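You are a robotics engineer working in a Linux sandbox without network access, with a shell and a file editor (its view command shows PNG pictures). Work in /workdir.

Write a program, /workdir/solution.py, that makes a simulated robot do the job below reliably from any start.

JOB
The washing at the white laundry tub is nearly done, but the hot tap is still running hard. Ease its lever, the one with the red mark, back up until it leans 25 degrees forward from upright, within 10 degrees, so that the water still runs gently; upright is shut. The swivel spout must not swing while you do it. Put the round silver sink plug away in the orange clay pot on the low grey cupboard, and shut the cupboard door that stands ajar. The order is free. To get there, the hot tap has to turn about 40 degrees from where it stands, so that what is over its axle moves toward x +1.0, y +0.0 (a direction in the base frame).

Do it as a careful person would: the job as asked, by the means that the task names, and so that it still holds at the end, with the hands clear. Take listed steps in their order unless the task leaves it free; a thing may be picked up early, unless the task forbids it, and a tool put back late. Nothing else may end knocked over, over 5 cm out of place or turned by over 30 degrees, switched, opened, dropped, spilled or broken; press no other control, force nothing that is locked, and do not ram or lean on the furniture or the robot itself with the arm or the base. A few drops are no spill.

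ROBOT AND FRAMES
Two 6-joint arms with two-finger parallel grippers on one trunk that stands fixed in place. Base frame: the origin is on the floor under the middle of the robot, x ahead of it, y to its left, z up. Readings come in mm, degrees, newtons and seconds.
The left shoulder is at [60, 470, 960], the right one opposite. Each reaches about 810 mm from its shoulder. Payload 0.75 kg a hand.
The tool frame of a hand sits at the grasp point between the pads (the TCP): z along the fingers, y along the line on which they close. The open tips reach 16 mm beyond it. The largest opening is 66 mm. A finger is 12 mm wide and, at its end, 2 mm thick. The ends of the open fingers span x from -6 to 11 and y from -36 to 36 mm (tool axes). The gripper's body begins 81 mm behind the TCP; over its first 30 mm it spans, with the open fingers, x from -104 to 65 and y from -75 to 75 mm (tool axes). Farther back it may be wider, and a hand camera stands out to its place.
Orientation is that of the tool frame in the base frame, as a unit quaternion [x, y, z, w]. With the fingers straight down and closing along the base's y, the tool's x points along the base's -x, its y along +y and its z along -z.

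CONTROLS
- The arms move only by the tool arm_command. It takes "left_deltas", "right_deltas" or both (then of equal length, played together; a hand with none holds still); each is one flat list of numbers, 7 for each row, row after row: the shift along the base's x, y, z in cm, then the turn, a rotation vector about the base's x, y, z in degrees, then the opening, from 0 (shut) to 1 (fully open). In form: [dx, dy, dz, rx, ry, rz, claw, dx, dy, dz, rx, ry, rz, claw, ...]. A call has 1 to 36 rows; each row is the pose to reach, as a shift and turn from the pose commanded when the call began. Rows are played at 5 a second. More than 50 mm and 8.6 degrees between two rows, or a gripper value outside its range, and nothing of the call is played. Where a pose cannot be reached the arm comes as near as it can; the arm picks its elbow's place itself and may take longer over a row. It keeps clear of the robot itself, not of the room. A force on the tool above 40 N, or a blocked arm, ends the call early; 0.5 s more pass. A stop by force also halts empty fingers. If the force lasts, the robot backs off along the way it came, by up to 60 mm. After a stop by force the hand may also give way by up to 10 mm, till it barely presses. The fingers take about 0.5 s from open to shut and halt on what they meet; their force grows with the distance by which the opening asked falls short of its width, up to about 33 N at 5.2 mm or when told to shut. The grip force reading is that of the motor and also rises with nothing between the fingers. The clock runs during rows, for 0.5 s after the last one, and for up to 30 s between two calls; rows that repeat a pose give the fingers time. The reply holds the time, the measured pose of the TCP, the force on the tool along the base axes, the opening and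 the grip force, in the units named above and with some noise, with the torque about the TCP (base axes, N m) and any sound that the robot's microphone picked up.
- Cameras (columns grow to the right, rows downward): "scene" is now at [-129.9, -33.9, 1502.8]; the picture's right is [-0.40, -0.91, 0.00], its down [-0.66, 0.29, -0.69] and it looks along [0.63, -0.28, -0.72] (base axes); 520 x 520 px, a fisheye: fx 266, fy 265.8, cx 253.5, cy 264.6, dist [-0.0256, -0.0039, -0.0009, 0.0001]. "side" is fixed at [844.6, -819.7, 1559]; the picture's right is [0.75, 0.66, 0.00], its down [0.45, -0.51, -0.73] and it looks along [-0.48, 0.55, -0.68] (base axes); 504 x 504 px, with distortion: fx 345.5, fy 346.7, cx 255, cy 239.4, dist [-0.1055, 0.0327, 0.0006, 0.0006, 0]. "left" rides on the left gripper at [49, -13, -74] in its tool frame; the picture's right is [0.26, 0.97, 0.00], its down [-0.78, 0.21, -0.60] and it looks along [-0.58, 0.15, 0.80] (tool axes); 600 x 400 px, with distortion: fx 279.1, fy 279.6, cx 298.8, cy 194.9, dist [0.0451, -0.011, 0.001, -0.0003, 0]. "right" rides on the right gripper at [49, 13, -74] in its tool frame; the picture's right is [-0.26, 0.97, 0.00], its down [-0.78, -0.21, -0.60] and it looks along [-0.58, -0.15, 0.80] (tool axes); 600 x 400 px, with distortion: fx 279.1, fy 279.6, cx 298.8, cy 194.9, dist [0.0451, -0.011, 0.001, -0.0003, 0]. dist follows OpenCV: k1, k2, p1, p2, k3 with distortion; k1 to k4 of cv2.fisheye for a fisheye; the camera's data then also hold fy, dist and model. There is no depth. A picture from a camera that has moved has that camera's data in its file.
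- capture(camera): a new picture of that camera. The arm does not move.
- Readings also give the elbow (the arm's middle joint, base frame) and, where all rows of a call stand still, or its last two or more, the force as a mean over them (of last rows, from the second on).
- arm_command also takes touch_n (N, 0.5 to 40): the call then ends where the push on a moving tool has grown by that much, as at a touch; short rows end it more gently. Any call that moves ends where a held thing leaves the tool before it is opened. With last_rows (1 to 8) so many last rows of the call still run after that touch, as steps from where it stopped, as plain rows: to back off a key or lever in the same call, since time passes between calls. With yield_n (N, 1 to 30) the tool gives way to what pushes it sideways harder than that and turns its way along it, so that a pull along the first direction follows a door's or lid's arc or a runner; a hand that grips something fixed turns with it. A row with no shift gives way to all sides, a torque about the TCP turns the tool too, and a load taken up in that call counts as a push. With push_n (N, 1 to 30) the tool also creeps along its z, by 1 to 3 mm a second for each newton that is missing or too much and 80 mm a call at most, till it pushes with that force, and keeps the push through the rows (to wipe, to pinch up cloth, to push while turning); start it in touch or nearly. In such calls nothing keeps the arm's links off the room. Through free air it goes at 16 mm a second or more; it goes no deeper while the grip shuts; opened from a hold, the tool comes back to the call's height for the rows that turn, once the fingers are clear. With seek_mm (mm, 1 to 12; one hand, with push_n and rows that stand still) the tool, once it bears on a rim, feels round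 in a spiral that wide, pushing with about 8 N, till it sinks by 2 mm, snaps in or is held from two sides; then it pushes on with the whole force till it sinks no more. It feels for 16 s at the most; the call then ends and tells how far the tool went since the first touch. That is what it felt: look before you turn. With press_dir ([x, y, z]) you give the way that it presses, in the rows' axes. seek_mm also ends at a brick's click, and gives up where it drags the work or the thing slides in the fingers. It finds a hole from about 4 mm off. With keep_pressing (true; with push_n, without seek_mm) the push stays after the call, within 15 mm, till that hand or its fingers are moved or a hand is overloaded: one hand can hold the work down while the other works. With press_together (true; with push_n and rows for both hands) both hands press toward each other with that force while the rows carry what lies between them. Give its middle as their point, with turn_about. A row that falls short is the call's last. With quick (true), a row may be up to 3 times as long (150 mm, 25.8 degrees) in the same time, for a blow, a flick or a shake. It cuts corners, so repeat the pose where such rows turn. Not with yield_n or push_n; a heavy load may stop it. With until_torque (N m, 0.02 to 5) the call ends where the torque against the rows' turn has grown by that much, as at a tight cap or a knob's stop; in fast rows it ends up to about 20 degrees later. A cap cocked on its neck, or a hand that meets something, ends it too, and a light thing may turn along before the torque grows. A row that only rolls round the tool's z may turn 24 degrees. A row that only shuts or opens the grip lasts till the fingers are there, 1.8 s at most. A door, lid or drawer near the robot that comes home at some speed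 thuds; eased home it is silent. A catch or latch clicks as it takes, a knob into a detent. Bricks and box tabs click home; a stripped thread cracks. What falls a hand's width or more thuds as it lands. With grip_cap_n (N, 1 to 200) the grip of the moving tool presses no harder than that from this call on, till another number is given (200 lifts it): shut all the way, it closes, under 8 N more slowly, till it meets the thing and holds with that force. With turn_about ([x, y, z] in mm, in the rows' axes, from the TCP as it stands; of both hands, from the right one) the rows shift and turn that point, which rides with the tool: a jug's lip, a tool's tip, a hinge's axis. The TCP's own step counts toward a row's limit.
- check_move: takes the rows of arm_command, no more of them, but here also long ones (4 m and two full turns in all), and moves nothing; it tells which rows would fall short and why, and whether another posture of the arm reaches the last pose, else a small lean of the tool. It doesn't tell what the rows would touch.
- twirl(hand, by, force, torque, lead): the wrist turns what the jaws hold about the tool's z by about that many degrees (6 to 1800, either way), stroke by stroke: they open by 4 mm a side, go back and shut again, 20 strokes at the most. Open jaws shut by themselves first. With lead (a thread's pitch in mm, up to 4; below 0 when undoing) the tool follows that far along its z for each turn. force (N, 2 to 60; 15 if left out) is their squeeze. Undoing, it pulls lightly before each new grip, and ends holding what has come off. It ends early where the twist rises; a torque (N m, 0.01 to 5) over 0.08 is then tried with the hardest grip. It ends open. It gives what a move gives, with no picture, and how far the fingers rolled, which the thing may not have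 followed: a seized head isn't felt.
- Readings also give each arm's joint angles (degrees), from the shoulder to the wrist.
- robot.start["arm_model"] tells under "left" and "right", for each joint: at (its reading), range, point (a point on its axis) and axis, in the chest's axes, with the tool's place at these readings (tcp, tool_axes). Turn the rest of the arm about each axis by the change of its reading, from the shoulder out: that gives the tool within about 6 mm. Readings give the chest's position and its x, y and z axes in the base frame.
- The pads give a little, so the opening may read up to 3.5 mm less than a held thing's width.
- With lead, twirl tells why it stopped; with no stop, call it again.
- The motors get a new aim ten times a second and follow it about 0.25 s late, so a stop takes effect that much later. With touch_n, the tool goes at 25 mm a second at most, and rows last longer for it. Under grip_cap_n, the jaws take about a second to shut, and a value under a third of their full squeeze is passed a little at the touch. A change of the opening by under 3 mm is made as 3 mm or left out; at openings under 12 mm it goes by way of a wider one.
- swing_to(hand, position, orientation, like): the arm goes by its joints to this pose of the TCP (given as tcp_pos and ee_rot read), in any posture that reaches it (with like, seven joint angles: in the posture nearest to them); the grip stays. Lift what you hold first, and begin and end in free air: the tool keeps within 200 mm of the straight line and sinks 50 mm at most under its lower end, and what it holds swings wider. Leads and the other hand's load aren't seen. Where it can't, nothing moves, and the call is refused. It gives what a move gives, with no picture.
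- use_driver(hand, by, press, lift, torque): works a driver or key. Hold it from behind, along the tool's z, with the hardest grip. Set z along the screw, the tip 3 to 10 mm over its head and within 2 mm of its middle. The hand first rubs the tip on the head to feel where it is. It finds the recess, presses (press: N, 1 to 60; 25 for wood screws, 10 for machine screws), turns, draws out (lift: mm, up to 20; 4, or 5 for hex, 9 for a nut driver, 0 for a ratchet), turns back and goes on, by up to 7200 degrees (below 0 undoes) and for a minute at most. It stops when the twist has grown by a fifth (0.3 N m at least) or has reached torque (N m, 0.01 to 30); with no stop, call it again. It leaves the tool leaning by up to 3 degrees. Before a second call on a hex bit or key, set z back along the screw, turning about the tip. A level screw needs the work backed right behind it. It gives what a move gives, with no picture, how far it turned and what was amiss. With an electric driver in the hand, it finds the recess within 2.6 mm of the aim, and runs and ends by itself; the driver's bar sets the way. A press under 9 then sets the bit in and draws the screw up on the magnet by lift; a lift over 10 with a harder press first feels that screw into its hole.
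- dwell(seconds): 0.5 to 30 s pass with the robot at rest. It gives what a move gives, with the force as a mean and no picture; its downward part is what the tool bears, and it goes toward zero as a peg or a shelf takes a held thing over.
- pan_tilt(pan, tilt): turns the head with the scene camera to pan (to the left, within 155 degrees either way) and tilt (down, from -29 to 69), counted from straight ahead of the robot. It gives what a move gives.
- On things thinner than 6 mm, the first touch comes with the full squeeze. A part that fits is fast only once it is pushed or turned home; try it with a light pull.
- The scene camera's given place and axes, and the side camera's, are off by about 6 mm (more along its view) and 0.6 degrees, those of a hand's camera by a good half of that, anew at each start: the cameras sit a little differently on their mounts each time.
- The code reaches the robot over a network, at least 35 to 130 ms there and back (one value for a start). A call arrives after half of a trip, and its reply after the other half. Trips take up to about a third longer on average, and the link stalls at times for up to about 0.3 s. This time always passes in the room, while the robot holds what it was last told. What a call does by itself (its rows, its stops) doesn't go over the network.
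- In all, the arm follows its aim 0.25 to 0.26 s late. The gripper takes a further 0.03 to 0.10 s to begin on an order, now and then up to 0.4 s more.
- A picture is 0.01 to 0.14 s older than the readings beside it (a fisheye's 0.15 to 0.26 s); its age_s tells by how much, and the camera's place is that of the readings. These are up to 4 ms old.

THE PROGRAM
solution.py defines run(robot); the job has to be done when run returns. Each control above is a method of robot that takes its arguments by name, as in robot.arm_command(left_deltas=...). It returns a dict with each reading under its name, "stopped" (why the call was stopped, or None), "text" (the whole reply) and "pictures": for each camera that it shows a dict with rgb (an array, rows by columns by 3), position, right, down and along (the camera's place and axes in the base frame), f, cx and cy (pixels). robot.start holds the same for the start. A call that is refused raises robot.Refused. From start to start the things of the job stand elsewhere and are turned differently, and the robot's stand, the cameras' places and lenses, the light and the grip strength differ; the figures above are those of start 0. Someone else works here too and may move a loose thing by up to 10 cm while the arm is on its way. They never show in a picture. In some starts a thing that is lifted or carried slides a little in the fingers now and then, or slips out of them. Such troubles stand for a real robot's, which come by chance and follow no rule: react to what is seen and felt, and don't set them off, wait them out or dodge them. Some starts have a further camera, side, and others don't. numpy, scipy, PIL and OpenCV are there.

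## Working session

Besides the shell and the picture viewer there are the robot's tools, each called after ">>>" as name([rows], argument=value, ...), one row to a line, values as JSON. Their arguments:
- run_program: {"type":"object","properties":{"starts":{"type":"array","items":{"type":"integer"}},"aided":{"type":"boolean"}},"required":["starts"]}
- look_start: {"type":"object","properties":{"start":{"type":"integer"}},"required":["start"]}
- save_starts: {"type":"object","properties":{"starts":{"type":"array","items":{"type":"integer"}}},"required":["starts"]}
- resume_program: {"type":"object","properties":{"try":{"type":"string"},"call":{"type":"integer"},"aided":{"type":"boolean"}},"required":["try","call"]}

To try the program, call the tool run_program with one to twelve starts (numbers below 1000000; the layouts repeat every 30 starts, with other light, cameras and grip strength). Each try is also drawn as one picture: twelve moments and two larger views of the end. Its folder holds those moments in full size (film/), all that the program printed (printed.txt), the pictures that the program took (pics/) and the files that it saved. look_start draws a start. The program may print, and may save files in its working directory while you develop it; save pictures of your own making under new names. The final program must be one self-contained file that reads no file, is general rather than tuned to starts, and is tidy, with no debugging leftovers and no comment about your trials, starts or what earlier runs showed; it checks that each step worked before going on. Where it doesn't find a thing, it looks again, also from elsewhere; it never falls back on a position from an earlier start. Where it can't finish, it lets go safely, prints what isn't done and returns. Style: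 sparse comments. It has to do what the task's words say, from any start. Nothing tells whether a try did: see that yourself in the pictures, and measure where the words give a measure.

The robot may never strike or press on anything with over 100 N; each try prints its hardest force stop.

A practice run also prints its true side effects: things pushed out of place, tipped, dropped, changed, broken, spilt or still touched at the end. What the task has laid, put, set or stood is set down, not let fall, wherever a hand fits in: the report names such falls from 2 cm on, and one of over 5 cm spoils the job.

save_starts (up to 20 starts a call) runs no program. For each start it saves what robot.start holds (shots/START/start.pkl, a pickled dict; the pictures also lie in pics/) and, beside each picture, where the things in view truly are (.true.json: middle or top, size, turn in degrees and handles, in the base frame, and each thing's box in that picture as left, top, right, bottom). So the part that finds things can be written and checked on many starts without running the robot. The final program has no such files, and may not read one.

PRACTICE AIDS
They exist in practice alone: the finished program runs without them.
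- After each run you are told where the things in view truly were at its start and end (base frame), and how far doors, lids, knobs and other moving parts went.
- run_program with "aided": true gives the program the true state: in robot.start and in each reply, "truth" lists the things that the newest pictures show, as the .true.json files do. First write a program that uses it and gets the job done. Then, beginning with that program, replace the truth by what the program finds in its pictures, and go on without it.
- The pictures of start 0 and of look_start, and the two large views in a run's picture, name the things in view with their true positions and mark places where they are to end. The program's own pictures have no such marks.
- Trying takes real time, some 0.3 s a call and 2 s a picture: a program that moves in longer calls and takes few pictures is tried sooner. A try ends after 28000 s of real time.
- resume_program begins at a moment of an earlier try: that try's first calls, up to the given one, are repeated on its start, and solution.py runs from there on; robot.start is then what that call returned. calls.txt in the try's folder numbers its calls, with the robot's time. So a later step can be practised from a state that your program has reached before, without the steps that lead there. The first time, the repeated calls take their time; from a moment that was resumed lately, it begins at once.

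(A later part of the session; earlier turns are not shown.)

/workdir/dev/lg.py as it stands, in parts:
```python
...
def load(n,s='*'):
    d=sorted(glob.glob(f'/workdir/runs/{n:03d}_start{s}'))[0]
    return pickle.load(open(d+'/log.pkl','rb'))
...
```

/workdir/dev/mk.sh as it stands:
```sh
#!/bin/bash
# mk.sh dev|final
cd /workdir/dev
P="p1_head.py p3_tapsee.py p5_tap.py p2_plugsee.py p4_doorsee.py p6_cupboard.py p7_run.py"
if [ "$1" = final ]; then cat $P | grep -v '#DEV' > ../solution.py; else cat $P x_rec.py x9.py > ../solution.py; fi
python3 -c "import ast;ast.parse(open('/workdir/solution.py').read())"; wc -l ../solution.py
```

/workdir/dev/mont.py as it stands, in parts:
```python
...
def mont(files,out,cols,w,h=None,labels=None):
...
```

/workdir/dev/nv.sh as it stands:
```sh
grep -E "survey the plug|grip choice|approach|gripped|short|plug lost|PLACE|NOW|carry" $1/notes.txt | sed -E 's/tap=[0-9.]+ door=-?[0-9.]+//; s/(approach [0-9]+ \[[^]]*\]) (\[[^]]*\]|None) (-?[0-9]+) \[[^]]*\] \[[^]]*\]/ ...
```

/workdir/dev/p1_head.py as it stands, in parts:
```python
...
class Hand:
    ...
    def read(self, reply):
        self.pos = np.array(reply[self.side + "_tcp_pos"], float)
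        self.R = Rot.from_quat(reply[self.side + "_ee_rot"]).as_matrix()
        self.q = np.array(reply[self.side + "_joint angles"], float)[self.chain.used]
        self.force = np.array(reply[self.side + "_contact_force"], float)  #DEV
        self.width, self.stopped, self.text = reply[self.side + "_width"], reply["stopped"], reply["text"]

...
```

```bash
cd /workdir/dev; cat p1_head.py
```

```text
"""Ease the hot tap back, shut the cupboard door, and put the sink plug into the clay pot.

The arms' pose readings are off by a few degrees, so every target is measured by the camera of the
hand that is to touch it, again and again as the hand comes nearer. Units are mm, degrees and newtons.
"""
import cv2
import numpy as np
from scipy.optimize import least_squares
from scipy.spatial.transform import Rotation as Rot

UP = np.array([0.0, 0.0, 1.0])


class Failed(Exception):
    """A step cannot be finished."""


# ---------------------------------------------------------------- geometry

def unit(v):
    v = np.asarray(v, float)
    return v / np.linalg.norm(v, axis=-1, keepdims=True)


def turn(rotvec):
    return Rot.from_rotvec(rotvec, degrees=True).as_matrix()


def turn_between(start, end):
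    return Rot.from_matrix(end @ start.T).as_rotvec(degrees=True)


def heading(v):
    return np.degrees(np.arctan2(v[1], v[0]))


def toward(yaw, rise=0.0):
    a, e = np.radians(yaw), np.radians(rise)
    return np.stack(np.broadcast_arrays(np.cos(a) * np.cos(e), np.sin(a) * np.cos(e), np.sin(e)), -1)


def aim(yaw, dip, roll=0.0):
    """Tool axes for fingers that head along yaw and point down by dip; roll 0 has the camera below."""
    level = np.array([[0, 0, 1.0], [0, 1, 0], [-1, 0, 0]])
    return Rot.from_euler("ZYX", [yaw, dip, roll], degrees=True).as_matrix() @ level


def sample(image, uv, outside=0.0):
    flat = np.ascontiguousarray(uv, np.float32).reshape(-1, 2)
    rows = -(-len(flat) // 1024)
    grid = np.resize(flat, (rows, 1024, 2))
    out = cv2.remap(image, grid, None, cv2.INTER_LINEAR, borderValue=(outside,) * 4)
    return out.reshape((-1,) + image.shape[2:])[:len(flat)].reshape(uv.shape[:-1] + image.shape[2:])


def blur(image, sigma):
    return cv2.GaussianBlur(np.asarray(image, np.float32), (0, 0), sigma)


def climb(score, centre, spread, first=2000, rounds=10):
    """Maximise a score that takes many guesses at once: a wide random scan, then ever narrower ones."""
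    rng = np.random.default_rng(0)
    spread = np.asarray(spread, float)
    guesses = centre + spread * rng.uniform(-1, 1, (first, len(spread)))
    values = np.concatenate([score(part) for part in np.array_split(guesses, first // 400 + 1)])
    for k in range(rounds):
        keep = np.argsort(-values)[:max(2, 12 - 2 * k)]
        guesses, values = guesses[keep], values[keep]
        near = guesses[rng.integers(len(keep), size=300)]
        near = near + spread * 0.2 * 0.72**k * rng.normal(size=near.shape)
        guesses, values = np.vstack([guesses, near]), np.r_[values, score(near)]
    return guesses[values.argmax()], values.max()


class View:
    """A picture with its camera."""

    def __init__(self, picture):
        self.rgb = np.asarray(picture["rgb"], np.float32)
        self.pos = np.array(picture["position"], float)
        self.R = Rot.from_matrix(np.array([picture[k] for k in ("right", "down", "along")], float).T).as_matrix()
        self.focal = np.array([picture["f"], picture.get("fy", picture["f"])], float)
        self.centre = np.array([picture["cx"], picture["cy"]], float)
        self.dist = np.array(picture.get("dist", np.zeros(5)), float)
        self.fisheye = picture.get("model") == "fisheye"
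        self.clear = np.ones(self.rgb.shape[:2], np.float32)

    def hide(self, points):
        """Mark what lies behind the hull of these points as hidden."""
        hidden = cv2.fillConvexPoly(np.zeros_like(self.clear), cv2.convexHull(self.project(points).astype(np.int32)), 1)
        self.clear *= 1 - cv2.dilate(hidden, np.ones((9, 9)))

    def project(self, points):
        x, y, z = np.moveaxis((np.asarray(points) - self.pos) @ self.R, -1, 0)
        d = self.dist
        if self.fisheye:
            r = np.hypot(x, y) + 1e-9
            t = np.arctan2(r, z)
            scale = t * np.polyval(np.r_[d[3::-1], 1], t * t) / r
            return np.stack([x * scale, y * scale], -1) * self.focal + self.centre
        x, y = x / np.maximum(z, 1), y / np.maximum(z, 1)
        r2 = np.minimum(x * x + y * y, 3.0)
        scale = 1 + r2 * (d[0] + r2 * (d[1] + r2 * d[4])) + 2 * d[2] * y + 2 * d[3] * x
        return np.stack([x * scale + d[3] * r2, y * scale + d[2] * r2], -1) * self.focal + self.centre

    def rays(self, uv):
        flat = ((np.asarray(uv, float) - self.centre) / self.focal).reshape(-1, 1, 2)
        undistort = cv2.fisheye.undistortPoints if self.fisheye else cv2.undistortPoints
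        xy = undistort(flat, np.eye(3), self.dist).reshape(-1, 2)
        return unit(np.c_[xy, np.ones(len(xy))] @ self.R.T).reshape(np.shape(uv)[:-1] + (3,))


# ---------------------------------------------------------------- the arms

class Chain:
    """Kinematics of one arm, from the model that the robot gives."""

    def __init__(self, start, side):
        m = start["arm_model"][side]
        chest, axes = np.array(start["chest position"], float), np.array(start["chest axes"], float).T
        self.used = [i for i, a in enumerate(m["axis"]) if np.linalg.norm(a) > 0.5]
        self.zero = np.array(m["at"], float)[self.used]
        self.limits = np.array(m["range"], float)[self.used]
        self.points = np.array(m["point"], float)[self.used] @ axes.T + chest
        self.axes = unit(np.array(m["axis"], float)[self.used] @ axes.T)
        self.tcp = axes @ m["tcp"] + chest
        self.tool = Rot.from_matrix(axes @ np.array(m["tool_axes"], float).T).as_matrix()
        self.shoulder = self.points[1]
        self.span = np.linalg.norm(self.points[2] - self.shoulder) + np.linalg.norm(self.points[4] - self.points[2])
        self.hand_length = np.linalg.norm(self.tcp - self.points[4])

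    def forward(self, q):
        R, t, points, axes = np.eye(3), np.zeros(3), [], []
        for step, point, axis in zip(turn(self.axes * (q - self.zero)[:, None]), self.points, self.axes):
            points.append(R @ point + t)
            axes.append(R @ axis)
            t = t + R @ (point - step @ point)
            R = R @ step
        pos = R @ self.tcp + t
        jacobian = np.radians(np.vstack([np.cross(axes, pos - np.array(points)).T, 200 * np.array(axes).T]))
        return pos, R @ self.tool, jacobian

    def inverse(self, pos, R, q):
        """The joint angles near q that give a tool pose, or None."""
        for _ in range(60):
            p, M, J = self.forward(q)
            miss = np.r_[pos - p, 200 * np.radians(turn_between(M, R))]
            if np.linalg.norm(miss) < 0.05:
                return q
            step = np.linalg.solve(J.T @ J + 0.005 * np.eye(6), J.T @ miss)
            q = np.clip(q + step * min(1, 15 / np.abs(step).max()), *self.limits.T)
        return None

    def spare_reach(self, pos, R):
        return self.span - np.linalg.norm(pos - self.hand_length * R[:, 2] - self.shoulder)

    def draw_in(self, pos, R, spare):
        """The level shift toward the shoulder that leaves at least this much reach to spare."""
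        arm = pos - self.hand_length * R[:, 2] - self.shoulder
        allowed = np.sqrt((self.span - spare) ** 2 - arm[2] ** 2)
        return arm * [1, 1, 0] * min(allowed / np.hypot(arm[0], arm[1]) - 1, 0)


# A finger's tip in tool axes, from the pad's middle line outward, and how its edges run back from there.
TIP_Z, TIP_X, TIP_THICK = 16.0, (-1.45, 8.5), 2.0
INNER_EDGE, OUTER_EDGE = np.array([-0.35, 0.094, -1]), np.array([0.206, 0.41, -1])


def finger_corners(width, back):
    """Corners of both fingers' cross-sections at these distances behind the tips."""
    back = np.asarray(back, float)[:, None]
    xs = TIP_X[0] + INNER_EDGE[0] * back, TIP_X[1] + OUTER_EDGE[0] * back + np.clip(back - 55, 0, 5)
    ys = width / 2 + INNER_EDGE[1] * back, width / 2 + TIP_THICK + OUTER_EDGE[1] * np.minimum(back, 65)
    one = np.vstack([np.hstack([x, y, TIP_Z - back]) for x in xs for y in ys])
    return one, one * [1, -1, 1]


class Hand:
    """One arm. Each joint stays put until its command has crossed a band of friction; moves allow for that."""

    BAND = np.array([0.15, 1.05, 0.35, 0.15, 0.25, 0.15])
    SAG = np.array([0, -1.6, -0.3, 0, 0, 0])

    def __init__(self, robot, side):
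        self.robot, self.side = robot, side
        self.chain = Chain(robot.start, side)
        self.claw, self.slack = 1.0, np.zeros(6)
        self.lens_error = np.zeros(3)
        self.read(robot.start)
        camera = View(robot.start["pictures"][side])
        self.lens = self.R.T @ (camera.pos - self.pos)
        self.home = self.pos, self.R

    def read(self, reply):
        self.pos = np.array(reply[self.side + "_tcp_pos"], float)
        self.R = Rot.from_quat(reply[self.side + "_ee_rot"]).as_matrix()
        self.q = np.array(reply[self.side + "_joint angles"], float)[self.chain.used]
        self.force = np.array(reply[self.side + "_contact_force"], float)  #DEV
        self.width, self.stopped, self.text = reply[self.side + "_width"], reply["stopped"], reply["text"]

    def posture(self, pos, R, wrist=1):
        """Joint angles for a pose, elbow up, with the wrist bent down (1) or up (-1); None if out of reach."""
        waist = heading(pos - self.chain.hand_length * R[:, 2] - self.chain.shoulder) * np.sign(self.chain.axes[0, 2])
        for roll in (0, -150, 150):
            q = self.chain.inverse(pos, R, np.array([waist, 20, 80, 0, 50 * wrist, roll], float))
            if q is not None and q[2] > 15 and abs(q[3]) < 150 and q[4] * wrist > 0:
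                return q
        return None

    def plan(self, pos, R, step):
        shift, spin = pos - self.pos, turn_between(self.R, R)
        p, M, _ = self.chain.forward(self.q)
        count = int(max(np.linalg.norm(shift) / step, np.linalg.norm(spin) / 6)) + 1
        path = [self.q]
        for k in np.arange(1, count + 1) / count:
            q = self.chain.inverse(p + k * shift, turn(k * spin) @ M, path[-1])
            if q is None or np.abs(q - path[-1]).max() > 30:
                return None
            path.append(q)
        return path[1:]

    def play(self, path, **options):
        slack, last, rows = self.slack, self.q, []
        p0, R0, _ = self.chain.forward(self.q + self.SAG + slack)
        for q in path:
            slack, last = np.clip(slack + 20 * (q - last), -self.BAND, self.BAND), q
            p, R, _ = self.chain.forward(q + self.SAG + slack)
            rows += [*(p - p0) / 10, *turn_between(R0, R), self.claw]
        self.read(self.robot.arm_command(**{self.side + "_deltas": [float(v) for v in rows]}, **options))
        self.slack = np.zeros(6) if self.stopped else np.clip(slack + 0.5 * (last - self.q), -self.BAND, self.BAND)

    def move(self, pos, R=None, step=18.0, within=5.0, **options):
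        """Go in a straight line, `step` a row, and correct what is left. False if stopped or held back."""
        R = self.R if R is None else R
        for _ in range(5):
            path = self.plan(np.asarray(pos, float), R, step)
            if path is None:
                raise Failed(f"the {self.side} hand cannot reach {np.round(pos).tolist()}")
            self.play(path[:34] + [path[:34][-1]], **options)
            miss = np.linalg.norm(pos - self.pos)
            if miss > 18 and len(path) <= 34: note('short', round(miss), self.force)  #DEV
            if self.stopped or (miss > 40 and len(path) <= 34):
                return False
            if miss < within and np.linalg.norm(turn_between(self.R, R)) < within / 2:
                break
            step = min(step, 10.0)
        return True

    def swing(self, pos, R, wrist=1):
        """Go through free air by the joints, into the posture with this bend of the wrist."""
        q = self.posture(np.asarray(pos, float), R, wrist)
        if q is None:
            raise Failed(f"the {self.side} hand cannot reach {np.round(pos).tolist()}")
        like = np.zeros(7)
        like[self.chain.used] = q
        for _ in range(2):
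            self.read(self.robot.swing_to(hand=self.side, position=[float(v) for v in pos],
                                          orientation=Rot.from_matrix(R).as_quat().tolist(), like=like.tolist()))
            self.slack = np.clip(q - self.q - self.SAG, -self.BAND, self.BAND)
            if not self.stopped:
                return
        raise Failed(f"the {self.side} arm's way is blocked")

    def rise(self, z, way=UP):
        """Go up this way to at least this height, drawing in as far as the arm's reach asks for."""
        goal = self.pos + way * max(z - self.pos[2], 0)
        goal += self.chain.draw_in(goal, self.R, min(self.chain.spare_reach(self.pos, self.R), 12))
        for _ in range(3):
            if self.pos[2] < z - 8:
                self.move(goal, step=15, within=8)

    def set_claw(self, claw, **options):
        self.claw = claw
        self.play([self.q] * 3, **options)

    def look(self):
        """A picture from the hand, its camera's place corrected and its own fingers masked."""
        view = View(self.robot.capture(camera=self.side)["pictures"][self.side])
        view.pos = view.pos + self.R @ self.lens_error
        for corners in finger_corners(self.width, [0, 30, 55, 60, 68]):
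            view.hide(self.pos + corners @ self.R.T)
        return view

    def calibrate(self):
        """Find where the camera truly sits on the hand, from the outline of the dark open fingers."""
        view = self.look()
        run = np.linspace(0.12, 0.88, 12)[:, None]
        low, high = (np.array([x, self.width / 2, TIP_Z]) for x in TIP_X)
        out = high + [0, TIP_THICK, 0]
        edges = np.array([low + 35 * INNER_EDGE * (1 - run), low + (high - low) * run, out + 35 * OUTER_EDGE * run])
        edges = self.pos + np.vstack([edges, edges * [1, -1, 1]]) @ self.R.T
        uv = view.project(edges)
        normal = unit(uv[:, -1:] - uv[:, :1])[..., ::-1] * [1, -1] * np.repeat([1, -1], 3)[:, None, None]
        shade = np.log(blur(view.rgb.max(2), 1.0) + 40)

        def score(errors):
            at = view.project(edges - (errors @ self.R.T)[:, None, None])
            rise = sum(sample(shade, at + k * normal) - sample(shade, at - k * normal) for k in (1.0, 3.0))
            return np.tanh(rise).mean((1, 2))

        error, fit = climb(score, np.zeros(3), [9, 9, 11], first=6000, rounds=12)
        if fit > 0.4:
            self.lens_error = self.lens_error + error
```

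```bash
cd /workdir/dev; ./mk.sh dev; cat x_rec.py x9.py
```

```text
1038 ../solution.py

import pickle
np.set_printoptions(linewidth=200, precision=1, suppress=True, legacy='1.25')
LOG = []
class Rec:
    def __init__(self, robot):
        self._r = robot; self.start = robot.start; self.Refused = robot.Refused; self.tag = ''
        LOG.append(('start', {}, robot.start, ''))
    def __getattr__(self, name):
        f = getattr(self._r, name)
        def g(**kw):
            r = f(**kw); LOG.append((name, kw, r, self.tag)); return r
        return g
def dump():
    pickle.dump(LOG, open('log.pkl', 'wb'))
def truth(r):
    return {t['name']: t for t in r.get('truth', [])}
def note(*a):
    T = truth(LOG[-1][2])
    with open('notes.txt', 'a') as f:
        print(len(LOG) - 1, *[' '.join(str(x).replace('array', '').split()) for x in a], '|', *[f"{k.split()[-1]}={t['now']}" for k, t in T.items() if k in ('hot tap', 'right low cupboard door')], *[f"{k[-4:]}={np.array(t['centre'])}" + (f"/{t['tilt']}" if t.get('tilt') else '') for k, t in T.items() if k in ('plug', 'clay pot')], file=f)

job = run
def run(robot):
    try:
        job(Rec(robot))
    finally:
        dump()
```

>>> run_program(starts=[707], aided=true)

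```text
start 707: the program ran to its end; ended at 117 s after 75 calls; force stops 0; side effects: none; picture: runs/030_start707/film.png
truly, at the start (base frame, mm): hot tap middle [815.0, -417.0, 919.0], turned to 65.0 degrees (shut 0.0, open 85.0); plug middle [561.0, 206.0, 813.0], turned -141.0 degrees; clay pot middle [533.0, 60.0, 858.0], turned 180.0 degrees; right low cupboard door middle [391.0, 46.0, 441.0], turned to 25.0 degrees (shut 0.0, open 108.0); tap spout middle [756.0, -480.0, 1130.0], turned to 0.0 degrees (shut 0.0, open 60.0); sponge middle [533.0, -50.0, 816.0]
truly, at the end (base frame, mm): hot tap middle [824.0, -417.0, 928.0], turned to 29.3 degrees (shut 0.0, open 85.0); plug middle [533.0, 60.0, 821.0], turned -158.0 degrees; clay pot middle [533.0, 60.0, 858.0], turned 179.0 degrees; right low cupboard door middle [476.0, 61.0, 441.0], turned to 0.0 degrees (shut 0.0, open 108.0); tap spout middle [756.0, -480.0, 1130.0], turned to 0.0 degrees (shut 0.0, open 60.0); sponge middle [533.0, -50.0, 816.0]
truly, parts that move: hot tap turns from 0 (shut) to 85 (open) degrees: 65 at the start, 29.3 to 65 on the way, 29.3 at the end; right low cupboard door turns from 0 (shut) to 108 (open) degrees: 25 at the start, 0 to 25 on the way, 0 at the end; tap spout turns from 0 (shut) to 60 (open) degrees: 0 at the start, 0 to 0 on the way, 0 at the end; cold tap turns from 0 (shut) to 85 (open) degrees: 0 at the start, 0 to 0 on the way, 0 at the end
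```

```bash
cd /workdir/dev; bash nv.sh /workdir/runs/030_start707; cat /workdir/runs/030_start707/calls.txt | tail -45 | cut -c1-160
```

```text
45 survey the plug [550.2 75.1 804.6] [578.5 227. 804.6] |  plug=[561. 206. 813.]  pot=[533.  60. 858.]
45 grip choice (45.0, -12, 64, 41.2) |  plug=[561. 206. 813.]  pot=[533.  60. 858.]
47 approach 110 [561.5 211.4 792.5] room 39 [ 3.2 -2.2 7. ] |  plug=[561. 206. 813.]  pot=[533.  60. 858.]
49 approach 50 [560.9 208.2 794.1] room 38 [ 4.7 -0.6 6.9] |  plug=[561. 206. 813.]  pot=[533.  60. 858.]
51 approach 18 [559.4 205.2 794.9] room 33 [ 4.6 -0.8 5.6] |  plug=[561. 206. 813.]  pot=[533.  60. 858.]
53 approach 0 [559.2 203.6 795.9] room 33 [ 4.7 -1.5 6.3] |  plug=[561. 206. 813.]  pot=[533.  60. 858.]
58 approach 0 [559.2 202.9 796. ] room 32 [-1.7 -0.2 -6.5] |  plug=[561. 206. 813.]  pot=[533.  60. 858.]
61 gripped 19.0 |  plug=[561. 206. 813.]  pot=[533.  60. 858.]
62 carry [559.2 202.9 929. ] [-1.5 1.4 -2.5] 19.0 [ -2.2 0.2 -10.6] None |  plug=[560. 205. 945.]  pot=[533.  60. 858.]
64 carry [530.8 60.2 929. ] [ 0.4 -0.3 -2.3] 19.0 [-10.5 8.9 0.3] None |  plug=[532.  60. 946.]/3  pot=[533.  60. 858.]
66 carry [534.5 61.3 899. ] [1.8 0.5 1.7] 19.0 [ 4.3 -4.2 5.8] None |  plug=[537.  62. 919.]/3  pot=[533.  60. 858.]
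68 carry [533.7 60.7 864. ] [-1.4 -0.8 -1.6] 19.0 [ 4.7 -3.8 5.8] None |  plug=[534.  60. 881.]/3  pot=[533.  60. 858.]
31 50.9 s arm_command
32 53.2 s arm_command
33 55.4 s arm_command
34 57.9 s arm_command
35 59.5 s arm_command
36 61.2 s arm_command
37 62.8 s arm_command
38 64.1 s arm_command
39 67.7 s arm_command
40 69.4 s arm_command
41 72.8 s swing_to
42 72.9 s capture
43 74.5 s swing_to
44 75.4 s swing_to
45 75.5 s capture
46 78.2 s swing_to
47 78.3 s capture
48 80.7 s arm_command
49 80.8 s capture
50 83.0 s arm_command
51 83.1 s capture
52 84.9 s arm_command
53 85.0 s capture
54 86.7 s arm_command
55 87.8 s arm_command
56 88.8 s arm_command
57 89.8 s arm_command
58 90.0 s capture
59 91.3 s arm_command
60 92.3 s arm_command
61 94.0 s arm_command
62 97.2 s arm_command
63 100.8 s arm_command
64 101.8 s arm_command
65 102.0 s capture
66 104.1 s arm_command
67 104.2 s capture
68 106.6 s arm_command
69 106.7 s capture
70 108.8 s arm_command
71 111.1 s arm_command
72 112.6 s arm_command
73 114.1 s arm_command
74 114.2 s capture
75 116.6 s swing_to
```

```bash
cd /workdir/runs/029_start707; ls . pics | head -100 | tr '\n' ' '; echo; sed -n 40,200p calls.txt | tr '\n' ';' | sed 's/arm_command/ac/g; s/ s / /g'; cat /workdir/dev/mont.py
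```

```text
.: calls.txt film film.png pics printed.txt solution.py  pics: 000_left.json 000_left.png 000_right.json 000_right.png 000_scene.json 000_scene.png 000_side.json 000_side.png 001_left.json 001_left.png 002_right.json 002_right.png 004_right.json 004_right.png 007_right.json 007_right.png 009_right.json 009_right.png 012_right.json 012_right.png 026_right.json 026_right.png 033_left.json 033_left.png 038_left.json 038_left.png 054_left.json 054_left.png 057_left.json 057_left.png 060_left.json 060_left.png 062_left.json 062_left.png 064_left.json 064_left.png 067_left.json 067_left.png 069_left.json 069_left.png 080_left.json 080_left.png 083_left.json 083_left.png 085_left.json 085_left.png 088_left.json 088_left.png 090_left.json 090_left.png 093_left.json 093_left.png 095_left.json 095_left.png 098_left.json 098_left.png 100_left.json 100_left.png 111_left.json 111_left.png 113_left.json 113_left.png 115_left.json 115_left.png 117_left.json 117_left.png 120_left.json 120_left.png 122_left.json 122_left.png 124_left.json 124_left.png 126_left.json 126_left.png 136_left.json 136_left.png 138_left.json 138_left.png 140_left.json 140_left.png 142_left.json 142_left.png 145_left.json 145_left.png 147_left.json 147_left.png 149_left.json 149_left.png 151_left.json 151_left.png 162_left.json 
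40 69.6 ac;41 73.0 swing_to;42 73.1 capture;43 74.7 swing_to;44 75.5 swing_to;45 75.7 capture;46 78.2 swing_to;47 78.3 capture;48 80.8 ac;49 80.9 capture;50 83.1 ac;51 83.2 capture;52 85.0 ac;53 85.1 capture;54 86.7 ac;55 86.8 capture;56 88.1 ac;57 89.2 ac;58 90.8 ac;59 93.7 ac;60 95.6 ac;61 97.2 ac;62 98.7 ac;63 101.1 ac;64 101.3 capture;65 103.0 ac;66 103.2 capture;67 105.8 swing_to;68 105.9 capture;69 109.9 swing_to;70 110.0 capture;71 115.6 swing_to;72 115.7 capture;73 117.7 ac;74 117.8 capture;75 120.2 ac;76 120.3 capture;77 122.0 ac;78 122.2 capture;79 123.6 ac;80 123.8 capture;81 125.0 ac;82 126.1 ac;83 127.7 ac;84 130.4 ac;85 131.8 ac;86 133.7 ac;87 135.1 ac;88 137.6 ac;89 137.7 capture;90 139.5 ac;91 139.6 capture;92 141.9 swing_to;93 142.0 capture;94 144.6 swing_to;95 144.7 capture;96 146.7 ac;97 146.8 capture;98 149.1 ac;99 149.3 capture;100 151.1 ac;101 151.3 capture;102 152.8 ac;103 152.9 capture;104 154.2 ac;105 155.8 ac;106 158.1 ac;107 159.5 ac;108 162.0 ac;109 163.8 ac;110 166.3 ac;111 166.4 capture;112 168.2 ac;113 168.3 capture;114 171.0 swing_to;115 171.1 capture;116 173.8 swing_to;117 174.0 capture;118 176.1 ac;119 176.3 capture;120 178.4 ac;121 178.5 capture;122 180.3 ac;123 180.4 capture;124 181.9 ac;125 182.1 capture;126 183.4 ac;127 185.0 ac;128 188.3 ac;129 189.3 ac;130 191.3 ac;131 192.7 ac;132 194.0 ac;133 195.4 ac;134 197.5 ac;135 197.6 capture;136 199.4 ac;137 199.5 capture;138 202.4 swing_to;139 202.6 capture;140 204.5 swing_to;141 204.6 capture;142 207.1 swing_to;143 207.2 capture;144 209.6 ac;145 209.8 capture;146 211.9 ac;147 212.0 capture;148 213.8 ac;149 213.9 capture;150 215.6 ac;151 215.7 capture;152 217.0 ac;153 218.1 ac;154 219.1 ac;155 220.8 ac;156 224.0 ac;157 227.1 ac;158 227.2 capture;159 229.4 ac;160 229.5 capture;161 231.8 ac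;162 232.0 capture;163 234.1 ac;164 236.4 ac;165 237.4 ac;166 238.8 ac;167 240.3 ac;168 240.4 capture;169 243.1 swing_to;import sys,cv2,numpy as np
def mont(files,out,cols,w,h=None,labels=None):
    ims=[]
    for i,f in enumerate(files):
        im=cv2.imread(f) if isinstance(f,str) else f
        if im is None: im=np.zeros((10,10,3),np.uint8)
        hh=h or int(w*im.shape[0]/im.shape[1])
        im=cv2.resize(im,(w,hh),interpolation=cv2.INTER_AREA if w<im.shape[1] else cv2.INTER_CUBIC)
        if labels: cv2.putText(im,str(labels[i]),(5,18),0,0.6,(0,255,255),2)
        ims.append(im)
    H=max(i.shape[0] for i in ims)
    ims=[np.pad(i,((0,H-i.shape[0]),(0,0),(0,0))) for i in ims]
    while len(ims)%cols: ims.append(np.zeros_like(ims[0]))
    cv2.imwrite(out,np.vstack([np.hstack(ims[i:i+cols]) for i in range(0,len(ims),cols)]))
if __name__=='__main__':
    out,cols,w=sys.argv[1],int(sys.argv[2]),int(sys.argv[3])
    fs=sys.argv[4:]
    mont(fs,out,cols,w,labels=[ '/'.join(f.replace('/pics','').split('/')[-2:])[:-4] for f in fs])
```

```bash
cd /workdir/runs/029_start707/pics; ls *_left.png | tr '\n' ' '; echo; ls ../../030_start707/pics/*_left.png | xargs -n1 basename | tr '\n' ' '; cd /workdir/dev; python3 - <<'E'
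import cv2,numpy as np,glob
from mont import mont
A='/workdir/runs/029_start707/pics/%03d_left.png'
import os
fs=sorted(glob.glob('/workdir/runs/029_start707/pics/*_left.png'))
caps=[int(l.split()[0]) for l in open('/workdir/runs/029_start707/calls.txt') if 'capture' in l]
print(caps)
E
```

```text
000_left.png 001_left.png 033_left.png 038_left.png 054_left.png 057_left.png 060_left.png 062_left.png 064_left.png 067_left.png 069_left.png 080_left.png 083_left.png 085_left.png 088_left.png 090_left.png 093_left.png 095_left.png 098_left.png 100_left.png 111_left.png 113_left.png 115_left.png 117_left.png 120_left.png 122_left.png 124_left.png 126_left.png 136_left.png 138_left.png 140_left.png 142_left.png 145_left.png 147_left.png 149_left.png 151_left.png 162_left.png 165_left.png 167_left.png 169_left.png 171_left.png 173_left.png 176_left.png 178_left.png 180_left.png 188_left.png 190_left.png 192_left.png 199_left.png 
000_left.png 001_left.png 034_left.png 038_left.png 054_left.png 057_left.png 060_left.png 062_left.png 064_left.png 067_left.png 072_left.png 081_left.png 084_left.png 086_left.png 092_left.png [1, 2, 4, 6, 8, 10, 21, 27, 30, 42, 45, 47, 49, 51, 53, 55, 64, 66, 68, 70, 72, 74, 76, 78, 80, 89, 91, 93, 95, 97, 99, 101, 103, 111, 113, 115, 117, 119, 121, 123, 125, 135, 137, 139, 141, 143, 145, 147, 149, 151, 158, 160, 162, 168]
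```

```bash
cd /workdir/dev; python3 - <<'E'
import cv2,numpy as np,glob
from mont import mont
fs=sorted(glob.glob('/workdir/runs/029_start707/pics/*_left.png'))
caps=[int(l.split()[0]) for l in open('/workdir/runs/029_start707/calls.txt') if 'capture' in l]
left=[c for c in caps if c==1 or c>=27]
print(len(fs)-1,len(left))
m=dict(zip(left,fs[1:]))
sel=[m[c] for c in (55,80,103,125,151)]+['/workdir/runs/030_start707/pics/072_left.png']
print(sel)
ims=[cv2.imread(f)[90:330,170:450] for f in sel]
mont(ims,'m1.png',3,520,labels=['g1 lost','g2 lost','g3 lost','g4 lost','g5 held','aided held'])
E
```

```text
48 48
['/workdir/runs/029_start707/pics/069_left.png', '/workdir/runs/029_start707/pics/100_left.png', '/workdir/runs/029_start707/pics/126_left.png', '/workdir/runs/029_start707/pics/151_left.png', '/workdir/runs/029_start707/pics/180_left.png', '/workdir/runs/030_start707/pics/072_left.png']
```

View /workdir/dev/m1.png

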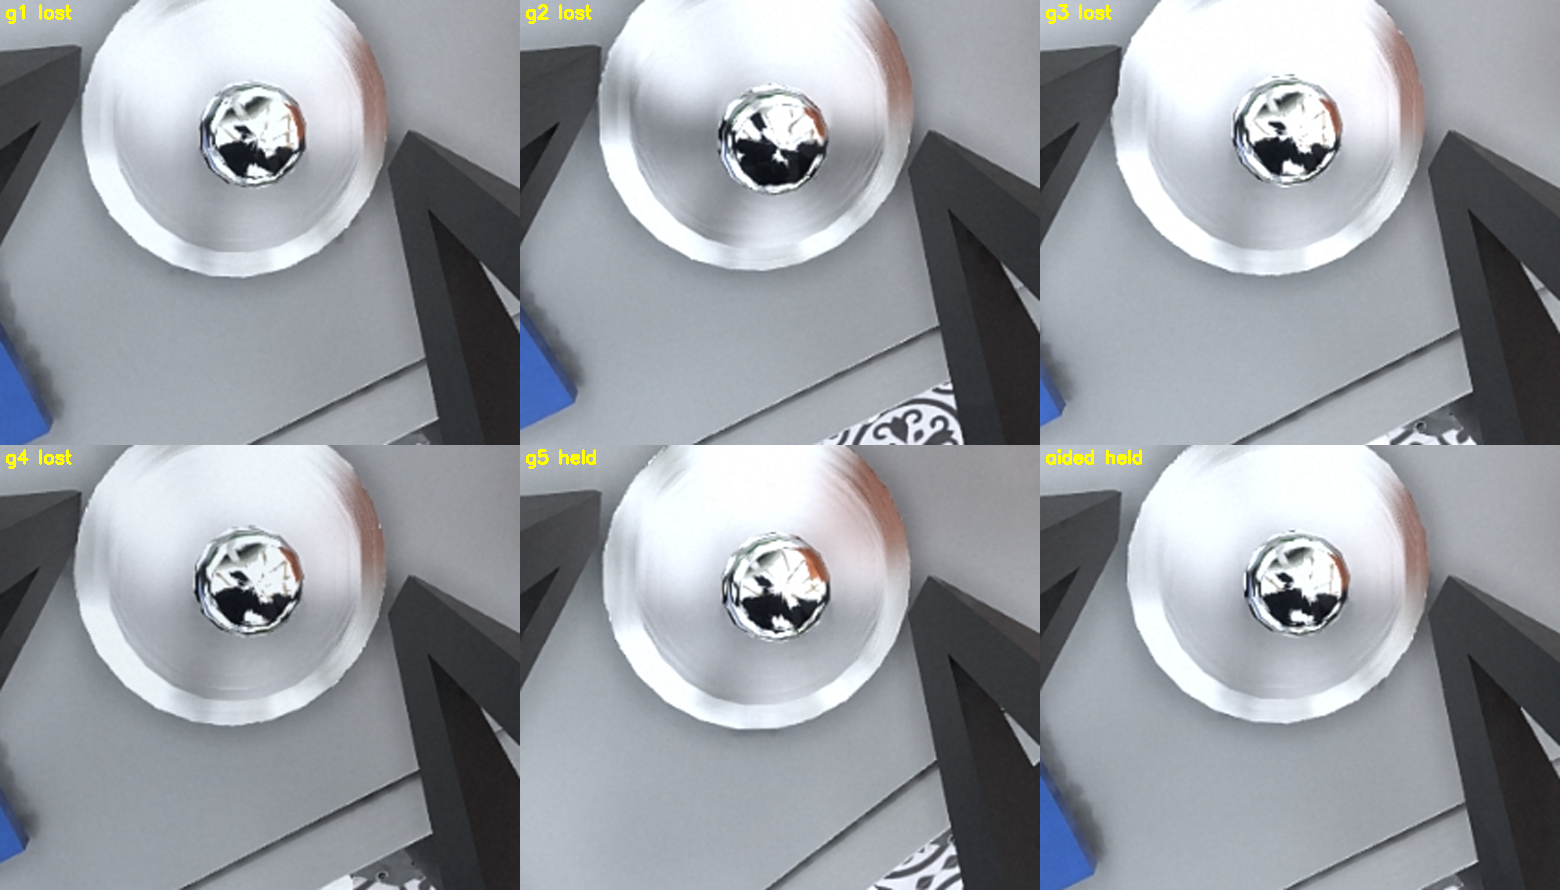

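```bash
cd /workdir/runs; python3 - <<'E'
import glob,pickle,numpy as np,re,os
from scipy.spatial.transform import Rotation as Rot
rows=[]
for d in sorted(glob.glob('0[12]?_start*')+glob.glob('030_*')):
    if not os.path.exists(d+'/notes.txt'): continue
    L=open(d+'/notes.txt').read().splitlines()
    for i,l in enumerate(L):
        if ' gripped ' in l:
            w=float(l.split()[2])
            ap=[x for x in L[:i] if ' approach ' in x][-1]
            br=re.findall(r'\[([^\]]*)\]',ap.split('|')[0])
            nxt=[]
            for x in L[i+1:]:
                if ' carry ' in x: nxt.append(x)
                else: break
            lost=any('left the' in x for x in nxt) or (nxt and float(re.findall(r'\] (\d+\.\d)',nxt[-1])[0])<8)
            k=int(l.split()[0])
            rows.append((d,k,w,bool(lost),len(nxt),[float(v) for v in br[0].split()]))
print(len(rows),sum(r[3] for r in rows))
import collections
byd=collections.defaultdict(list)
for r in rows: byd[r[0]].append(r)
out=[]
for d,rs in byd.items():
    try: LOG=pickle.load(open(d+'/log.pkl','rb'))
    except Exception as e: continue
    for r in rs:
        rep=LOG[r[1]][2]
        p=np.array(rep['left_tcp_pos']);R=Rot.from_quat(rep['left_ee_rot']).as_matrix()
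        knob=R.T@(np.array(r[5])+[0,0,23]-p)
        out.append((d,r[2],r[3],r[4],*knob,rep['left_grasp_force']))
for o in out:
    if o[2]: print(o[0],o[1],o[3],np.round(o[4:],1))
H=np.array([[o[1],*o[4:]] for o in out if not o[2] and o[3]]);S=np.array([[o[1],*o[4:]] for o in out if o[2]])
np.set_printoptions(precision=2,suppress=True)
print('held',len(H),H.mean(0),H.std(0));print('lost',len(S),S.mean(0),S.std(0))
E
```

```text
119 7
016_start34 18.8 1 [ 2.9  1.1  5.7 33.5]
020_start35 19.4 1 [-0.1 -1.   5.5 21.1]
020_start43 19.9 1 [ 1.3 -0.8  7.  23.1]
023_start101 19.3 1 [ 4.2  1.6  5.3 21.1]
023_start109 19.2 1 [ 4.2 -1.3  5.1 28.1]
023_start119 19.2 1 [ 1.9  0.3  6.6 33.1]
024_start10088 19.5 1 [ 1.1  1.2  6.  33. ]
held 95 [19.19  2.38 -0.    5.98 29.88] [0.26 1.33 1.12 0.75 3.99]
lost 7 [19.33  2.21  0.18  5.9  27.57] [0.31 1.51 1.1  0.63 5.33]
```

```bash
cd /workdir/dev; ./mk.sh final; cmp final_v2.py ../solution.py && echo "identical to final_v2"; grep -nE "note\(|open\(|pickle|truth|DEV" ../solution.py
```

```text
989 ../solution.py
identical to final_v2
```

>>> run_program(starts=[901,932,964,995,1026,1058,1090,1122,1155,1187])

```text
start 901: the program ran to its end; ended at 121 s after 79 calls; force stops 0; side effects: none; picture: runs/031_start901/film.png
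truly, at the start (base frame, mm): hot tap middle [815.0, -466.0, 919.0], turned to 65.0 degrees (shut 0.0, open 85.0); plug middle [513.0, 110.0, 813.0], turned 87.0 degrees; clay pot middle [634.0, 10.0, 858.0], turned -180.0 degrees; right low cupboard door middle [391.0, -4.0, 441.0], turned to 25.0 degrees (shut 0.0, open 108.0); tap spout middle [756.0, -530.0, 1130.0], turned to 0.0 degrees (shut 0.0, open 60.0)
truly, at the end (base frame, mm): hot tap middle [825.0, -466.0, 929.0], turned to 25.3 degrees (shut 0.0, open 85.0); plug middle [635.0, 10.0, 821.0], turned 88.0 degrees; clay pot middle [634.0, 10.0, 858.0], turned 180.0 degrees; right low cupboard door middle [476.0, 11.0, 441.0], turned to 0.0 degrees (shut 0.0, open 108.0); tap spout middle [756.0, -530.0, 1130.0], turned to 0.0 degrees (shut 0.0, open 60.0)
truly, parts that move: hot tap turns from 0 (shut) to 85 (open) degrees: 65 at the start, 25.3 to 65 on the way, 25.3 at the end; right low cupboard door turns from 0 (shut) to 108 (open) degrees: 25 at the start, 0 to 25 on the way, 0 at the end; tap spout turns from 0 (shut) to 60 (open) degrees: 0 at the start, 0 to 0 on the way, 0 at the end; cold tap turns from 0 (shut) to 85 (open) degrees: 0 at the start, 0 to 0 on the way, 0 at the end

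start 932: the program ran to its end; ended at 108 s after 73 calls; force stops 0; side effects: none; picture: runs/031_start932/film.png
truly, at the start (base frame, mm): hot tap middle [815.0, -417.0, 919.0], turned to 65.0 degrees (shut 0.0, open 85.0); plug middle [618.0, 199.0, 813.0], turned -12.0 degrees; clay pot middle [591.0, 60.0, 858.0], turned 180.0 degrees; right low cupboard door middle [391.0, 46.0, 441.0], turned to 25.0 degrees (shut 0.0, open 108.0); tap spout middle [756.0, -480.0, 1130.0], turned to 0.0 degrees (shut 0.0, open 60.0)
truly, at the end (base frame, mm): hot tap middle [826.0, -417.0, 929.0], turned to 24.0 degrees (shut 0.0, open 85.0); plug middle [591.0, 59.0, 821.0], turned -28.0 degrees; clay pot middle [591.0, 60.0, 858.0], turned 180.0 degrees; right low cupboard door middle [476.0, 61.0, 441.0], turned to 0.0 degrees (shut 0.0, open 108.0); tap spout middle [756.0, -480.0, 1130.0], turned to 0.0 degrees (shut 0.0, open 60.0); sponge middle [591.0, -50.0, 816.0]
truly, parts that move: hot tap turns from 0 (shut) to 85 (open) degrees: 65 at the start, 24 to 65 on the way, 24 at the end; right low cupboard door turns from 0 (shut) to 108 (open) degrees: 25 at the start, 0 to 25 on the way, 0 at the end; tap spout turns from 0 (shut) to 60 (open) degrees: 0 at the start, 0 to 0 on the way, 0 at the end; cold tap turns from 0 (shut) to 85 (open) degrees: 0 at the start, 0 to 0 on the way, 0 at the end

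start 964: the program ran to its end; ended at 110 s after 75 calls; force stops 0; side effects: none; picture: runs/031_start964/film.png
truly, at the start (base frame, mm): hot tap middle [815.0, -417.0, 919.0], turned to 65.0 degrees (shut 0.0, open 85.0); plug middle [547.0, 200.0, 813.0], turned -25.0 degrees; clay pot middle [570.0, 27.0, 858.0], turned 180.0 degrees; right low cupboard door middle [391.0, 46.0, 441.0], turned to 25.0 degrees (shut 0.0, open 108.0); tap spout middle [756.0, -480.0, 1130.0], turned to 0.0 degrees (shut 0.0, open 60.0); sponge middle [570.0, -83.0, 816.0]
truly, at the end (base frame, mm): hot tap middle [826.0, -417.0, 929.0], turned to 22.2 degrees (shut 0.0, open 85.0); plug middle [569.0, 27.0, 821.0], turned -33.0 degrees; clay pot middle [570.0, 27.0, 858.0], turned 180.0 degrees; right low cupboard door middle [476.0, 61.0, 441.0], turned to -0.0 degrees (shut 0.0, open 108.0); tap spout middle [756.0, -480.0, 1130.0], turned to 0.0 degrees (shut 0.0, open 60.0); sponge middle [570.0, -83.0, 816.0]
truly, parts that move: hot tap turns from 0 (shut) to 85 (open) degrees: 65 at the start, 22.2 to 65 on the way, 22.2 at the end; right low cupboard door turns from 0 (shut) to 108 (open) degrees: 25 at the start, -0 to 25 on the way, -0 at the end; tap spout turns from 0 (shut) to 60 (open) degrees: 0 at the start, 0 to 0 on the way, 0 at the end; cold tap turns from 0 (shut) to 85 (open) degrees: 0 at the start, 0 to 0 on the way, 0 at the end

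start 995: the program ran to its end; ended at 116 s after 74 calls; force stops 0; side effects: none; picture: runs/031_start995/film.png
truly, at the start (base frame, mm): hot tap middle [815.0, -466.0, 919.0], turned to 65.0 degrees (shut 0.0, open 85.0); plug middle [556.0, 146.0, 813.0], turned 98.0 degrees; clay pot middle [584.0, 19.0, 858.0], turned -174.0 degrees; right low cupboard door middle [391.0, -4.0, 441.0], turned to 25.0 degrees (shut 0.0, open 108.0); tap spout middle [756.0, -530.0, 1130.0], turned to 0.0 degrees (shut 0.0, open 60.0)
truly, at the end (base frame, mm): hot tap middle [826.0, -466.0, 929.0], turned to 21.8 degrees (shut 0.0, open 85.0); plug middle [584.0, 19.0, 821.0], turned 89.0 degrees; clay pot middle [584.0, 19.0, 858.0], turned -174.0 degrees; right low cupboard door middle [476.0, 11.0, 441.0], turned to 0.0 degrees (shut 0.0, open 108.0); tap spout middle [756.0, -530.0, 1130.0], turned to 0.0 degrees (shut 0.0, open 60.0)
truly, parts that move: hot tap turns from 0 (shut) to 85 (open) degrees: 65 at the start, 21.8 to 65 on the way, 21.8 at the end; right low cupboard door turns from 0 (shut) to 108 (open) degrees: 25 at the start, 0 to 25 on the way, 0 at the end; tap spout turns from 0 (shut) to 60 (open) degrees: 0 at the start, 0 to 0 on the way, 0 at the end; cold tap turns from 0 (shut) to 85 (open) degrees: 0 at the start, 0 to 0 on the way, 0 at the end

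start 1026: the program ran to its end; ended at 115 s after 74 calls; force stops 0; side effects: none; picture: runs/031_start1026/film.png
truly, at the start (base frame, mm): hot tap middle [815.0, -417.0, 919.0], turned to 65.0 degrees (shut 0.0, open 85.0); plug middle [542.0, 191.0, 813.0], turned -35.0 degrees; clay pot middle [614.0, 60.0, 858.0], turned 180.0 degrees; right low cupboard door middle [391.0, 46.0, 441.0], turned to 25.0 degrees (shut 0.0, open 108.0); tap spout middle [756.0, -480.0, 1130.0], turned to 0.0 degrees (shut 0.0, open 60.0)
truly, at the end (base frame, mm): hot tap middle [827.0, -417.0, 929.0], turned to 20.5 degrees (shut 0.0, open 85.0); plug middle [614.0, 60.0, 821.0], turned -45.0 degrees; clay pot middle [614.0, 60.0, 858.0], turned -180.0 degrees; right low cupboard door middle [476.0, 61.0, 441.0], turned to 0.0 degrees (shut 0.0, open 108.0); tap spout middle [756.0, -480.0, 1130.0], turned to 0.0 degrees (shut 0.0, open 60.0); sponge middle [614.0, -50.0, 816.0]
truly, parts that move: hot tap turns from 0 (shut) to 85 (open) degrees: 65 at the start, 20.5 to 65 on the way, 20.5 at the end; right low cupboard door turns from 0 (shut) to 108 (open) degrees: 25 at the start, 0 to 25 on the way, 0 at the end; tap spout turns from 0 (shut) to 60 (open) degrees: 0 at the start, 0 to 0 on the way, 0 at the end; cold tap turns from 0 (shut) to 85 (open) degrees: 0 at the start, 0 to 0 on the way, 0 at the end

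start 1058: the program ran to its end; ended at 117 s after 75 calls; force stops 0; side effects: none; picture: runs/031_start1058/film.png
truly, at the start (base frame, mm): hot tap middle [815.0, -417.0, 919.0], turned to 65.0 degrees (shut 0.0, open 85.0); plug middle [547.0, 193.0, 813.0], turned -79.0 degrees; clay pot middle [602.0, 60.0, 858.0], turned 180.0 degrees; right low cupboard door middle [391.0, 46.0, 441.0], turned to 25.0 degrees (shut 0.0, open 108.0); tap spout middle [756.0, -480.0, 1130.0], turned to 0.0 degrees (shut 0.0, open 60.0); sponge middle [602.0, -50.0, 816.0]
truly, at the end (base frame, mm): hot tap middle [824.0, -417.0, 928.0], turned to 29.1 degrees (shut 0.0, open 85.0); plug middle [602.0, 61.0, 821.0], turned -91.0 degrees; clay pot middle [602.0, 60.0, 858.0], turned 180.0 degrees; right low cupboard door middle [476.0, 61.0, 441.0], turned to 0.0 degrees (shut 0.0, open 108.0); tap spout middle [756.0, -480.0, 1130.0], turned to 0.0 degrees (shut 0.0, open 60.0); sponge middle [602.0, -50.0, 816.0]
truly, parts that move: hot tap turns from 0 (shut) to 85 (open) degrees: 65 at the start, 29.1 to 65 on the way, 29.1 at the end; right low cupboard door turns from 0 (shut) to 108 (open) degrees: 25 at the start, 0 to 25 on the way, 0 at the end; tap spout turns from 0 (shut) to 60 (open) degrees: 0 at the start, 0 to 0 on the way, 0 at the end; cold tap turns from 0 (shut) to 85 (open) degrees: 0 at the start, 0 to 0 on the way, 0 at the end

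start 1090: the program ran to its end; ended at 108 s after 73 calls; force stops 0; side effects: none; picture: runs/031_start1090/film.png
truly, at the start (base frame, mm): hot tap middle [815.0, -417.0, 919.0], turned to 65.0 degrees (shut 0.0, open 85.0); plug middle [624.0, 188.0, 813.0], turned 37.0 degrees; clay pot middle [592.0, 60.0, 858.0], turned 180.0 degrees; right low cupboard door middle [391.0, 46.0, 441.0], turned to 25.0 degrees (shut 0.0, open 108.0); tap spout middle [756.0, -480.0, 1130.0], turned to 0.0 degrees (shut 0.0, open 60.0); sponge middle [592.0, -50.0, 816.0]
truly, at the end (base frame, mm): hot tap middle [825.0, -417.0, 929.0], turned to 26.1 degrees (shut 0.0, open 85.0); plug middle [593.0, 61.0, 821.0], turned 32.0 degrees; clay pot middle [592.0, 61.0, 858.0], turned 179.0 degrees; right low cupboard door middle [476.0, 61.0, 441.0], turned to 0.0 degrees (shut 0.0, open 108.0); tap spout middle [756.0, -480.0, 1130.0], turned to 0.0 degrees (shut 0.0, open 60.0); sponge middle [592.0, -50.0, 816.0]
truly, parts that move: hot tap turns from 0 (shut) to 85 (open) degrees: 65 at the start, 26.1 to 65 on the way, 26.1 at the end; right low cupboard door turns from 0 (shut) to 108 (open) degrees: 25 at the start, 0 to 25 on the way, 0 at the end; tap spout turns from 0 (shut) to 60 (open) degrees: 0 at the start, 0 to 0 on the way, 0 at the end; cold tap turns from 0 (shut) to 85 (open) degrees: 0 at the start, 0 to 0 on the way, 0 at the end; left low cupboard door turns from 0 (shut) to 108 (open) degrees: 0 at the start, 0 to 0 on the way, 0 at the end

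start 1122: the program ran to its end; ended at 117 s after 84 calls; force stops 0; side effects: none; picture: runs/031_start1122/film.png
truly, at the start (base frame, mm): hot tap middle [815.0, -466.0, 919.0], turned to 65.0 degrees (shut 0.0, open 85.0); plug middle [629.0, 133.0, 813.0], turned 28.0 degrees; clay pot middle [586.0, 10.0, 858.0], turned -180.0 degrees; right low cupboard door middle [391.0, -4.0, 441.0], turned to 25.0 degrees (shut 0.0, open 108.0); tap spout middle [756.0, -530.0, 1130.0], turned to 0.0 degrees (shut 0.0, open 60.0); sponge middle [586.0, -100.0, 816.0]
truly, at the end (base frame, mm): hot tap middle [825.0, -466.0, 929.0], turned to 26.7 degrees (shut 0.0, open 85.0); plug middle [586.0, 10.0, 821.0], turned 20.0 degrees; clay pot middle [586.0, 10.0, 858.0], turned 180.0 degrees; right low cupboard door middle [476.0, 11.0, 441.0], turned to 0.0 degrees (shut 0.0, open 108.0); tap spout middle [756.0, -530.0, 1130.0], turned to 0.0 degrees (shut 0.0, open 60.0); sponge middle [586.0, -100.0, 816.0]
truly, parts that move: hot tap turns from 0 (shut) to 85 (open) degrees: 65 at the start, 26.7 to 65 on the way, 26.7 at the end; right low cupboard door turns from 0 (shut) to 108 (open) degrees: 25 at the start, 0 to 25 on the way, 0 at the end; tap spout turns from 0 (shut) to 60 (open) degrees: 0 at the start, 0 to 0 on the way, 0 at the end; cold tap turns from 0 (shut) to 85 (open) degrees: 0 at the start, 0 to 0 on the way, 0 at the end

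start 1155: the program ran to its end; ended at 129 s after 82 calls; force stops 0; side effects: none; picture: runs/031_start1155/film.png
truly, at the start (base frame, mm): hot tap middle [815.0, -417.0, 919.0], turned to 65.0 degrees (shut 0.0, open 85.0); plug middle [571.0, 183.0, 813.0], turned -114.0 degrees; clay pot middle [549.0, 60.0, 858.0], turned 180.0 degrees; right low cupboard door middle [391.0, 46.0, 441.0], turned to 25.0 degrees (shut 0.0, open 108.0); tap spout middle [756.0, -480.0, 1130.0], turned to 0.0 degrees (shut 0.0, open 60.0); sponge middle [549.0, -50.0, 816.0]
truly, at the end (base frame, mm): hot tap middle [825.0, -417.0, 929.0], turned to 27.0 degrees (shut 0.0, open 85.0); plug middle [550.0, 59.0, 821.0], turned -117.0 degrees; clay pot middle [549.0, 60.0, 858.0], turned 180.0 degrees; right low cupboard door middle [476.0, 61.0, 441.0], turned to 0.0 degrees (shut 0.0, open 108.0); tap spout middle [756.0, -480.0, 1130.0], turned to -0.0 degrees (shut 0.0, open 60.0); sponge middle [549.0, -50.0, 816.0]
truly, parts that move: hot tap turns from 0 (shut) to 85 (open) degrees: 65 at the start, 19.2 to 65 on the way, 27 at the end; right low cupboard door turns from 0 (shut) to 108 (open) degrees: 25 at the start, 0 to 25 on the way, 0 at the end; tap spout turns from 0 (shut) to 60 (open) degrees: 0 at the start, 0 to 0 on the way, -0 at the end; cold tap turns from 0 (shut) to 85 (open) degrees: 0 at the start, 0 to 0 on the way, 0 at the end

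start 1187: the program ran to its end; ended at 111 s after 73 calls; force stops 0; side effects: none; picture: runs/031_start1187/film.png
truly, at the start (base frame, mm): hot tap middle [815.0, -417.0, 919.0], turned to 65.0 degrees (shut 0.0, open 85.0); plug middle [561.0, 206.0, 813.0], turned -141.0 degrees; clay pot middle [533.0, 60.0, 858.0], turned 180.0 degrees; right low cupboard door middle [391.0, 46.0, 441.0], turned to 25.0 degrees (shut 0.0, open 108.0); tap spout middle [756.0, -480.0, 1130.0], turned to 0.0 degrees (shut 0.0, open 60.0); sponge middle [533.0, -50.0, 816.0]
truly, at the end (base frame, mm): hot tap middle [825.0, -417.0, 929.0], turned to 25.4 degrees (shut 0.0, open 85.0); plug middle [533.0, 60.0, 821.0], turned -155.0 degrees; clay pot middle [533.0, 59.0, 858.0], turned 180.0 degrees; right low cupboard door middle [476.0, 61.0, 441.0], turned to 0.0 degrees (shut 0.0, open 108.0); tap spout middle [756.0, -480.0, 1130.0], turned to 0.0 degrees (shut 0.0, open 60.0); sponge middle [533.0, -50.0, 816.0]
truly, parts that move: hot tap turns from 0 (shut) to 85 (open) degrees: 65 at the start, 25.4 to 65 on the way, 25.4 at the end; right low cupboard door turns from 0 (shut) to 108 (open) degrees: 25 at the start, 0 to 25 on the way, 0 at the end; tap spout turns from 0 (shut) to 60 (open) degrees: 0 at the start, 0 to 0 on the way, 0 at the end; cold tap turns from 0 (shut) to 85 (open) degrees: 0 at the start, 0 to 0 on the way, 0 at the end
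```

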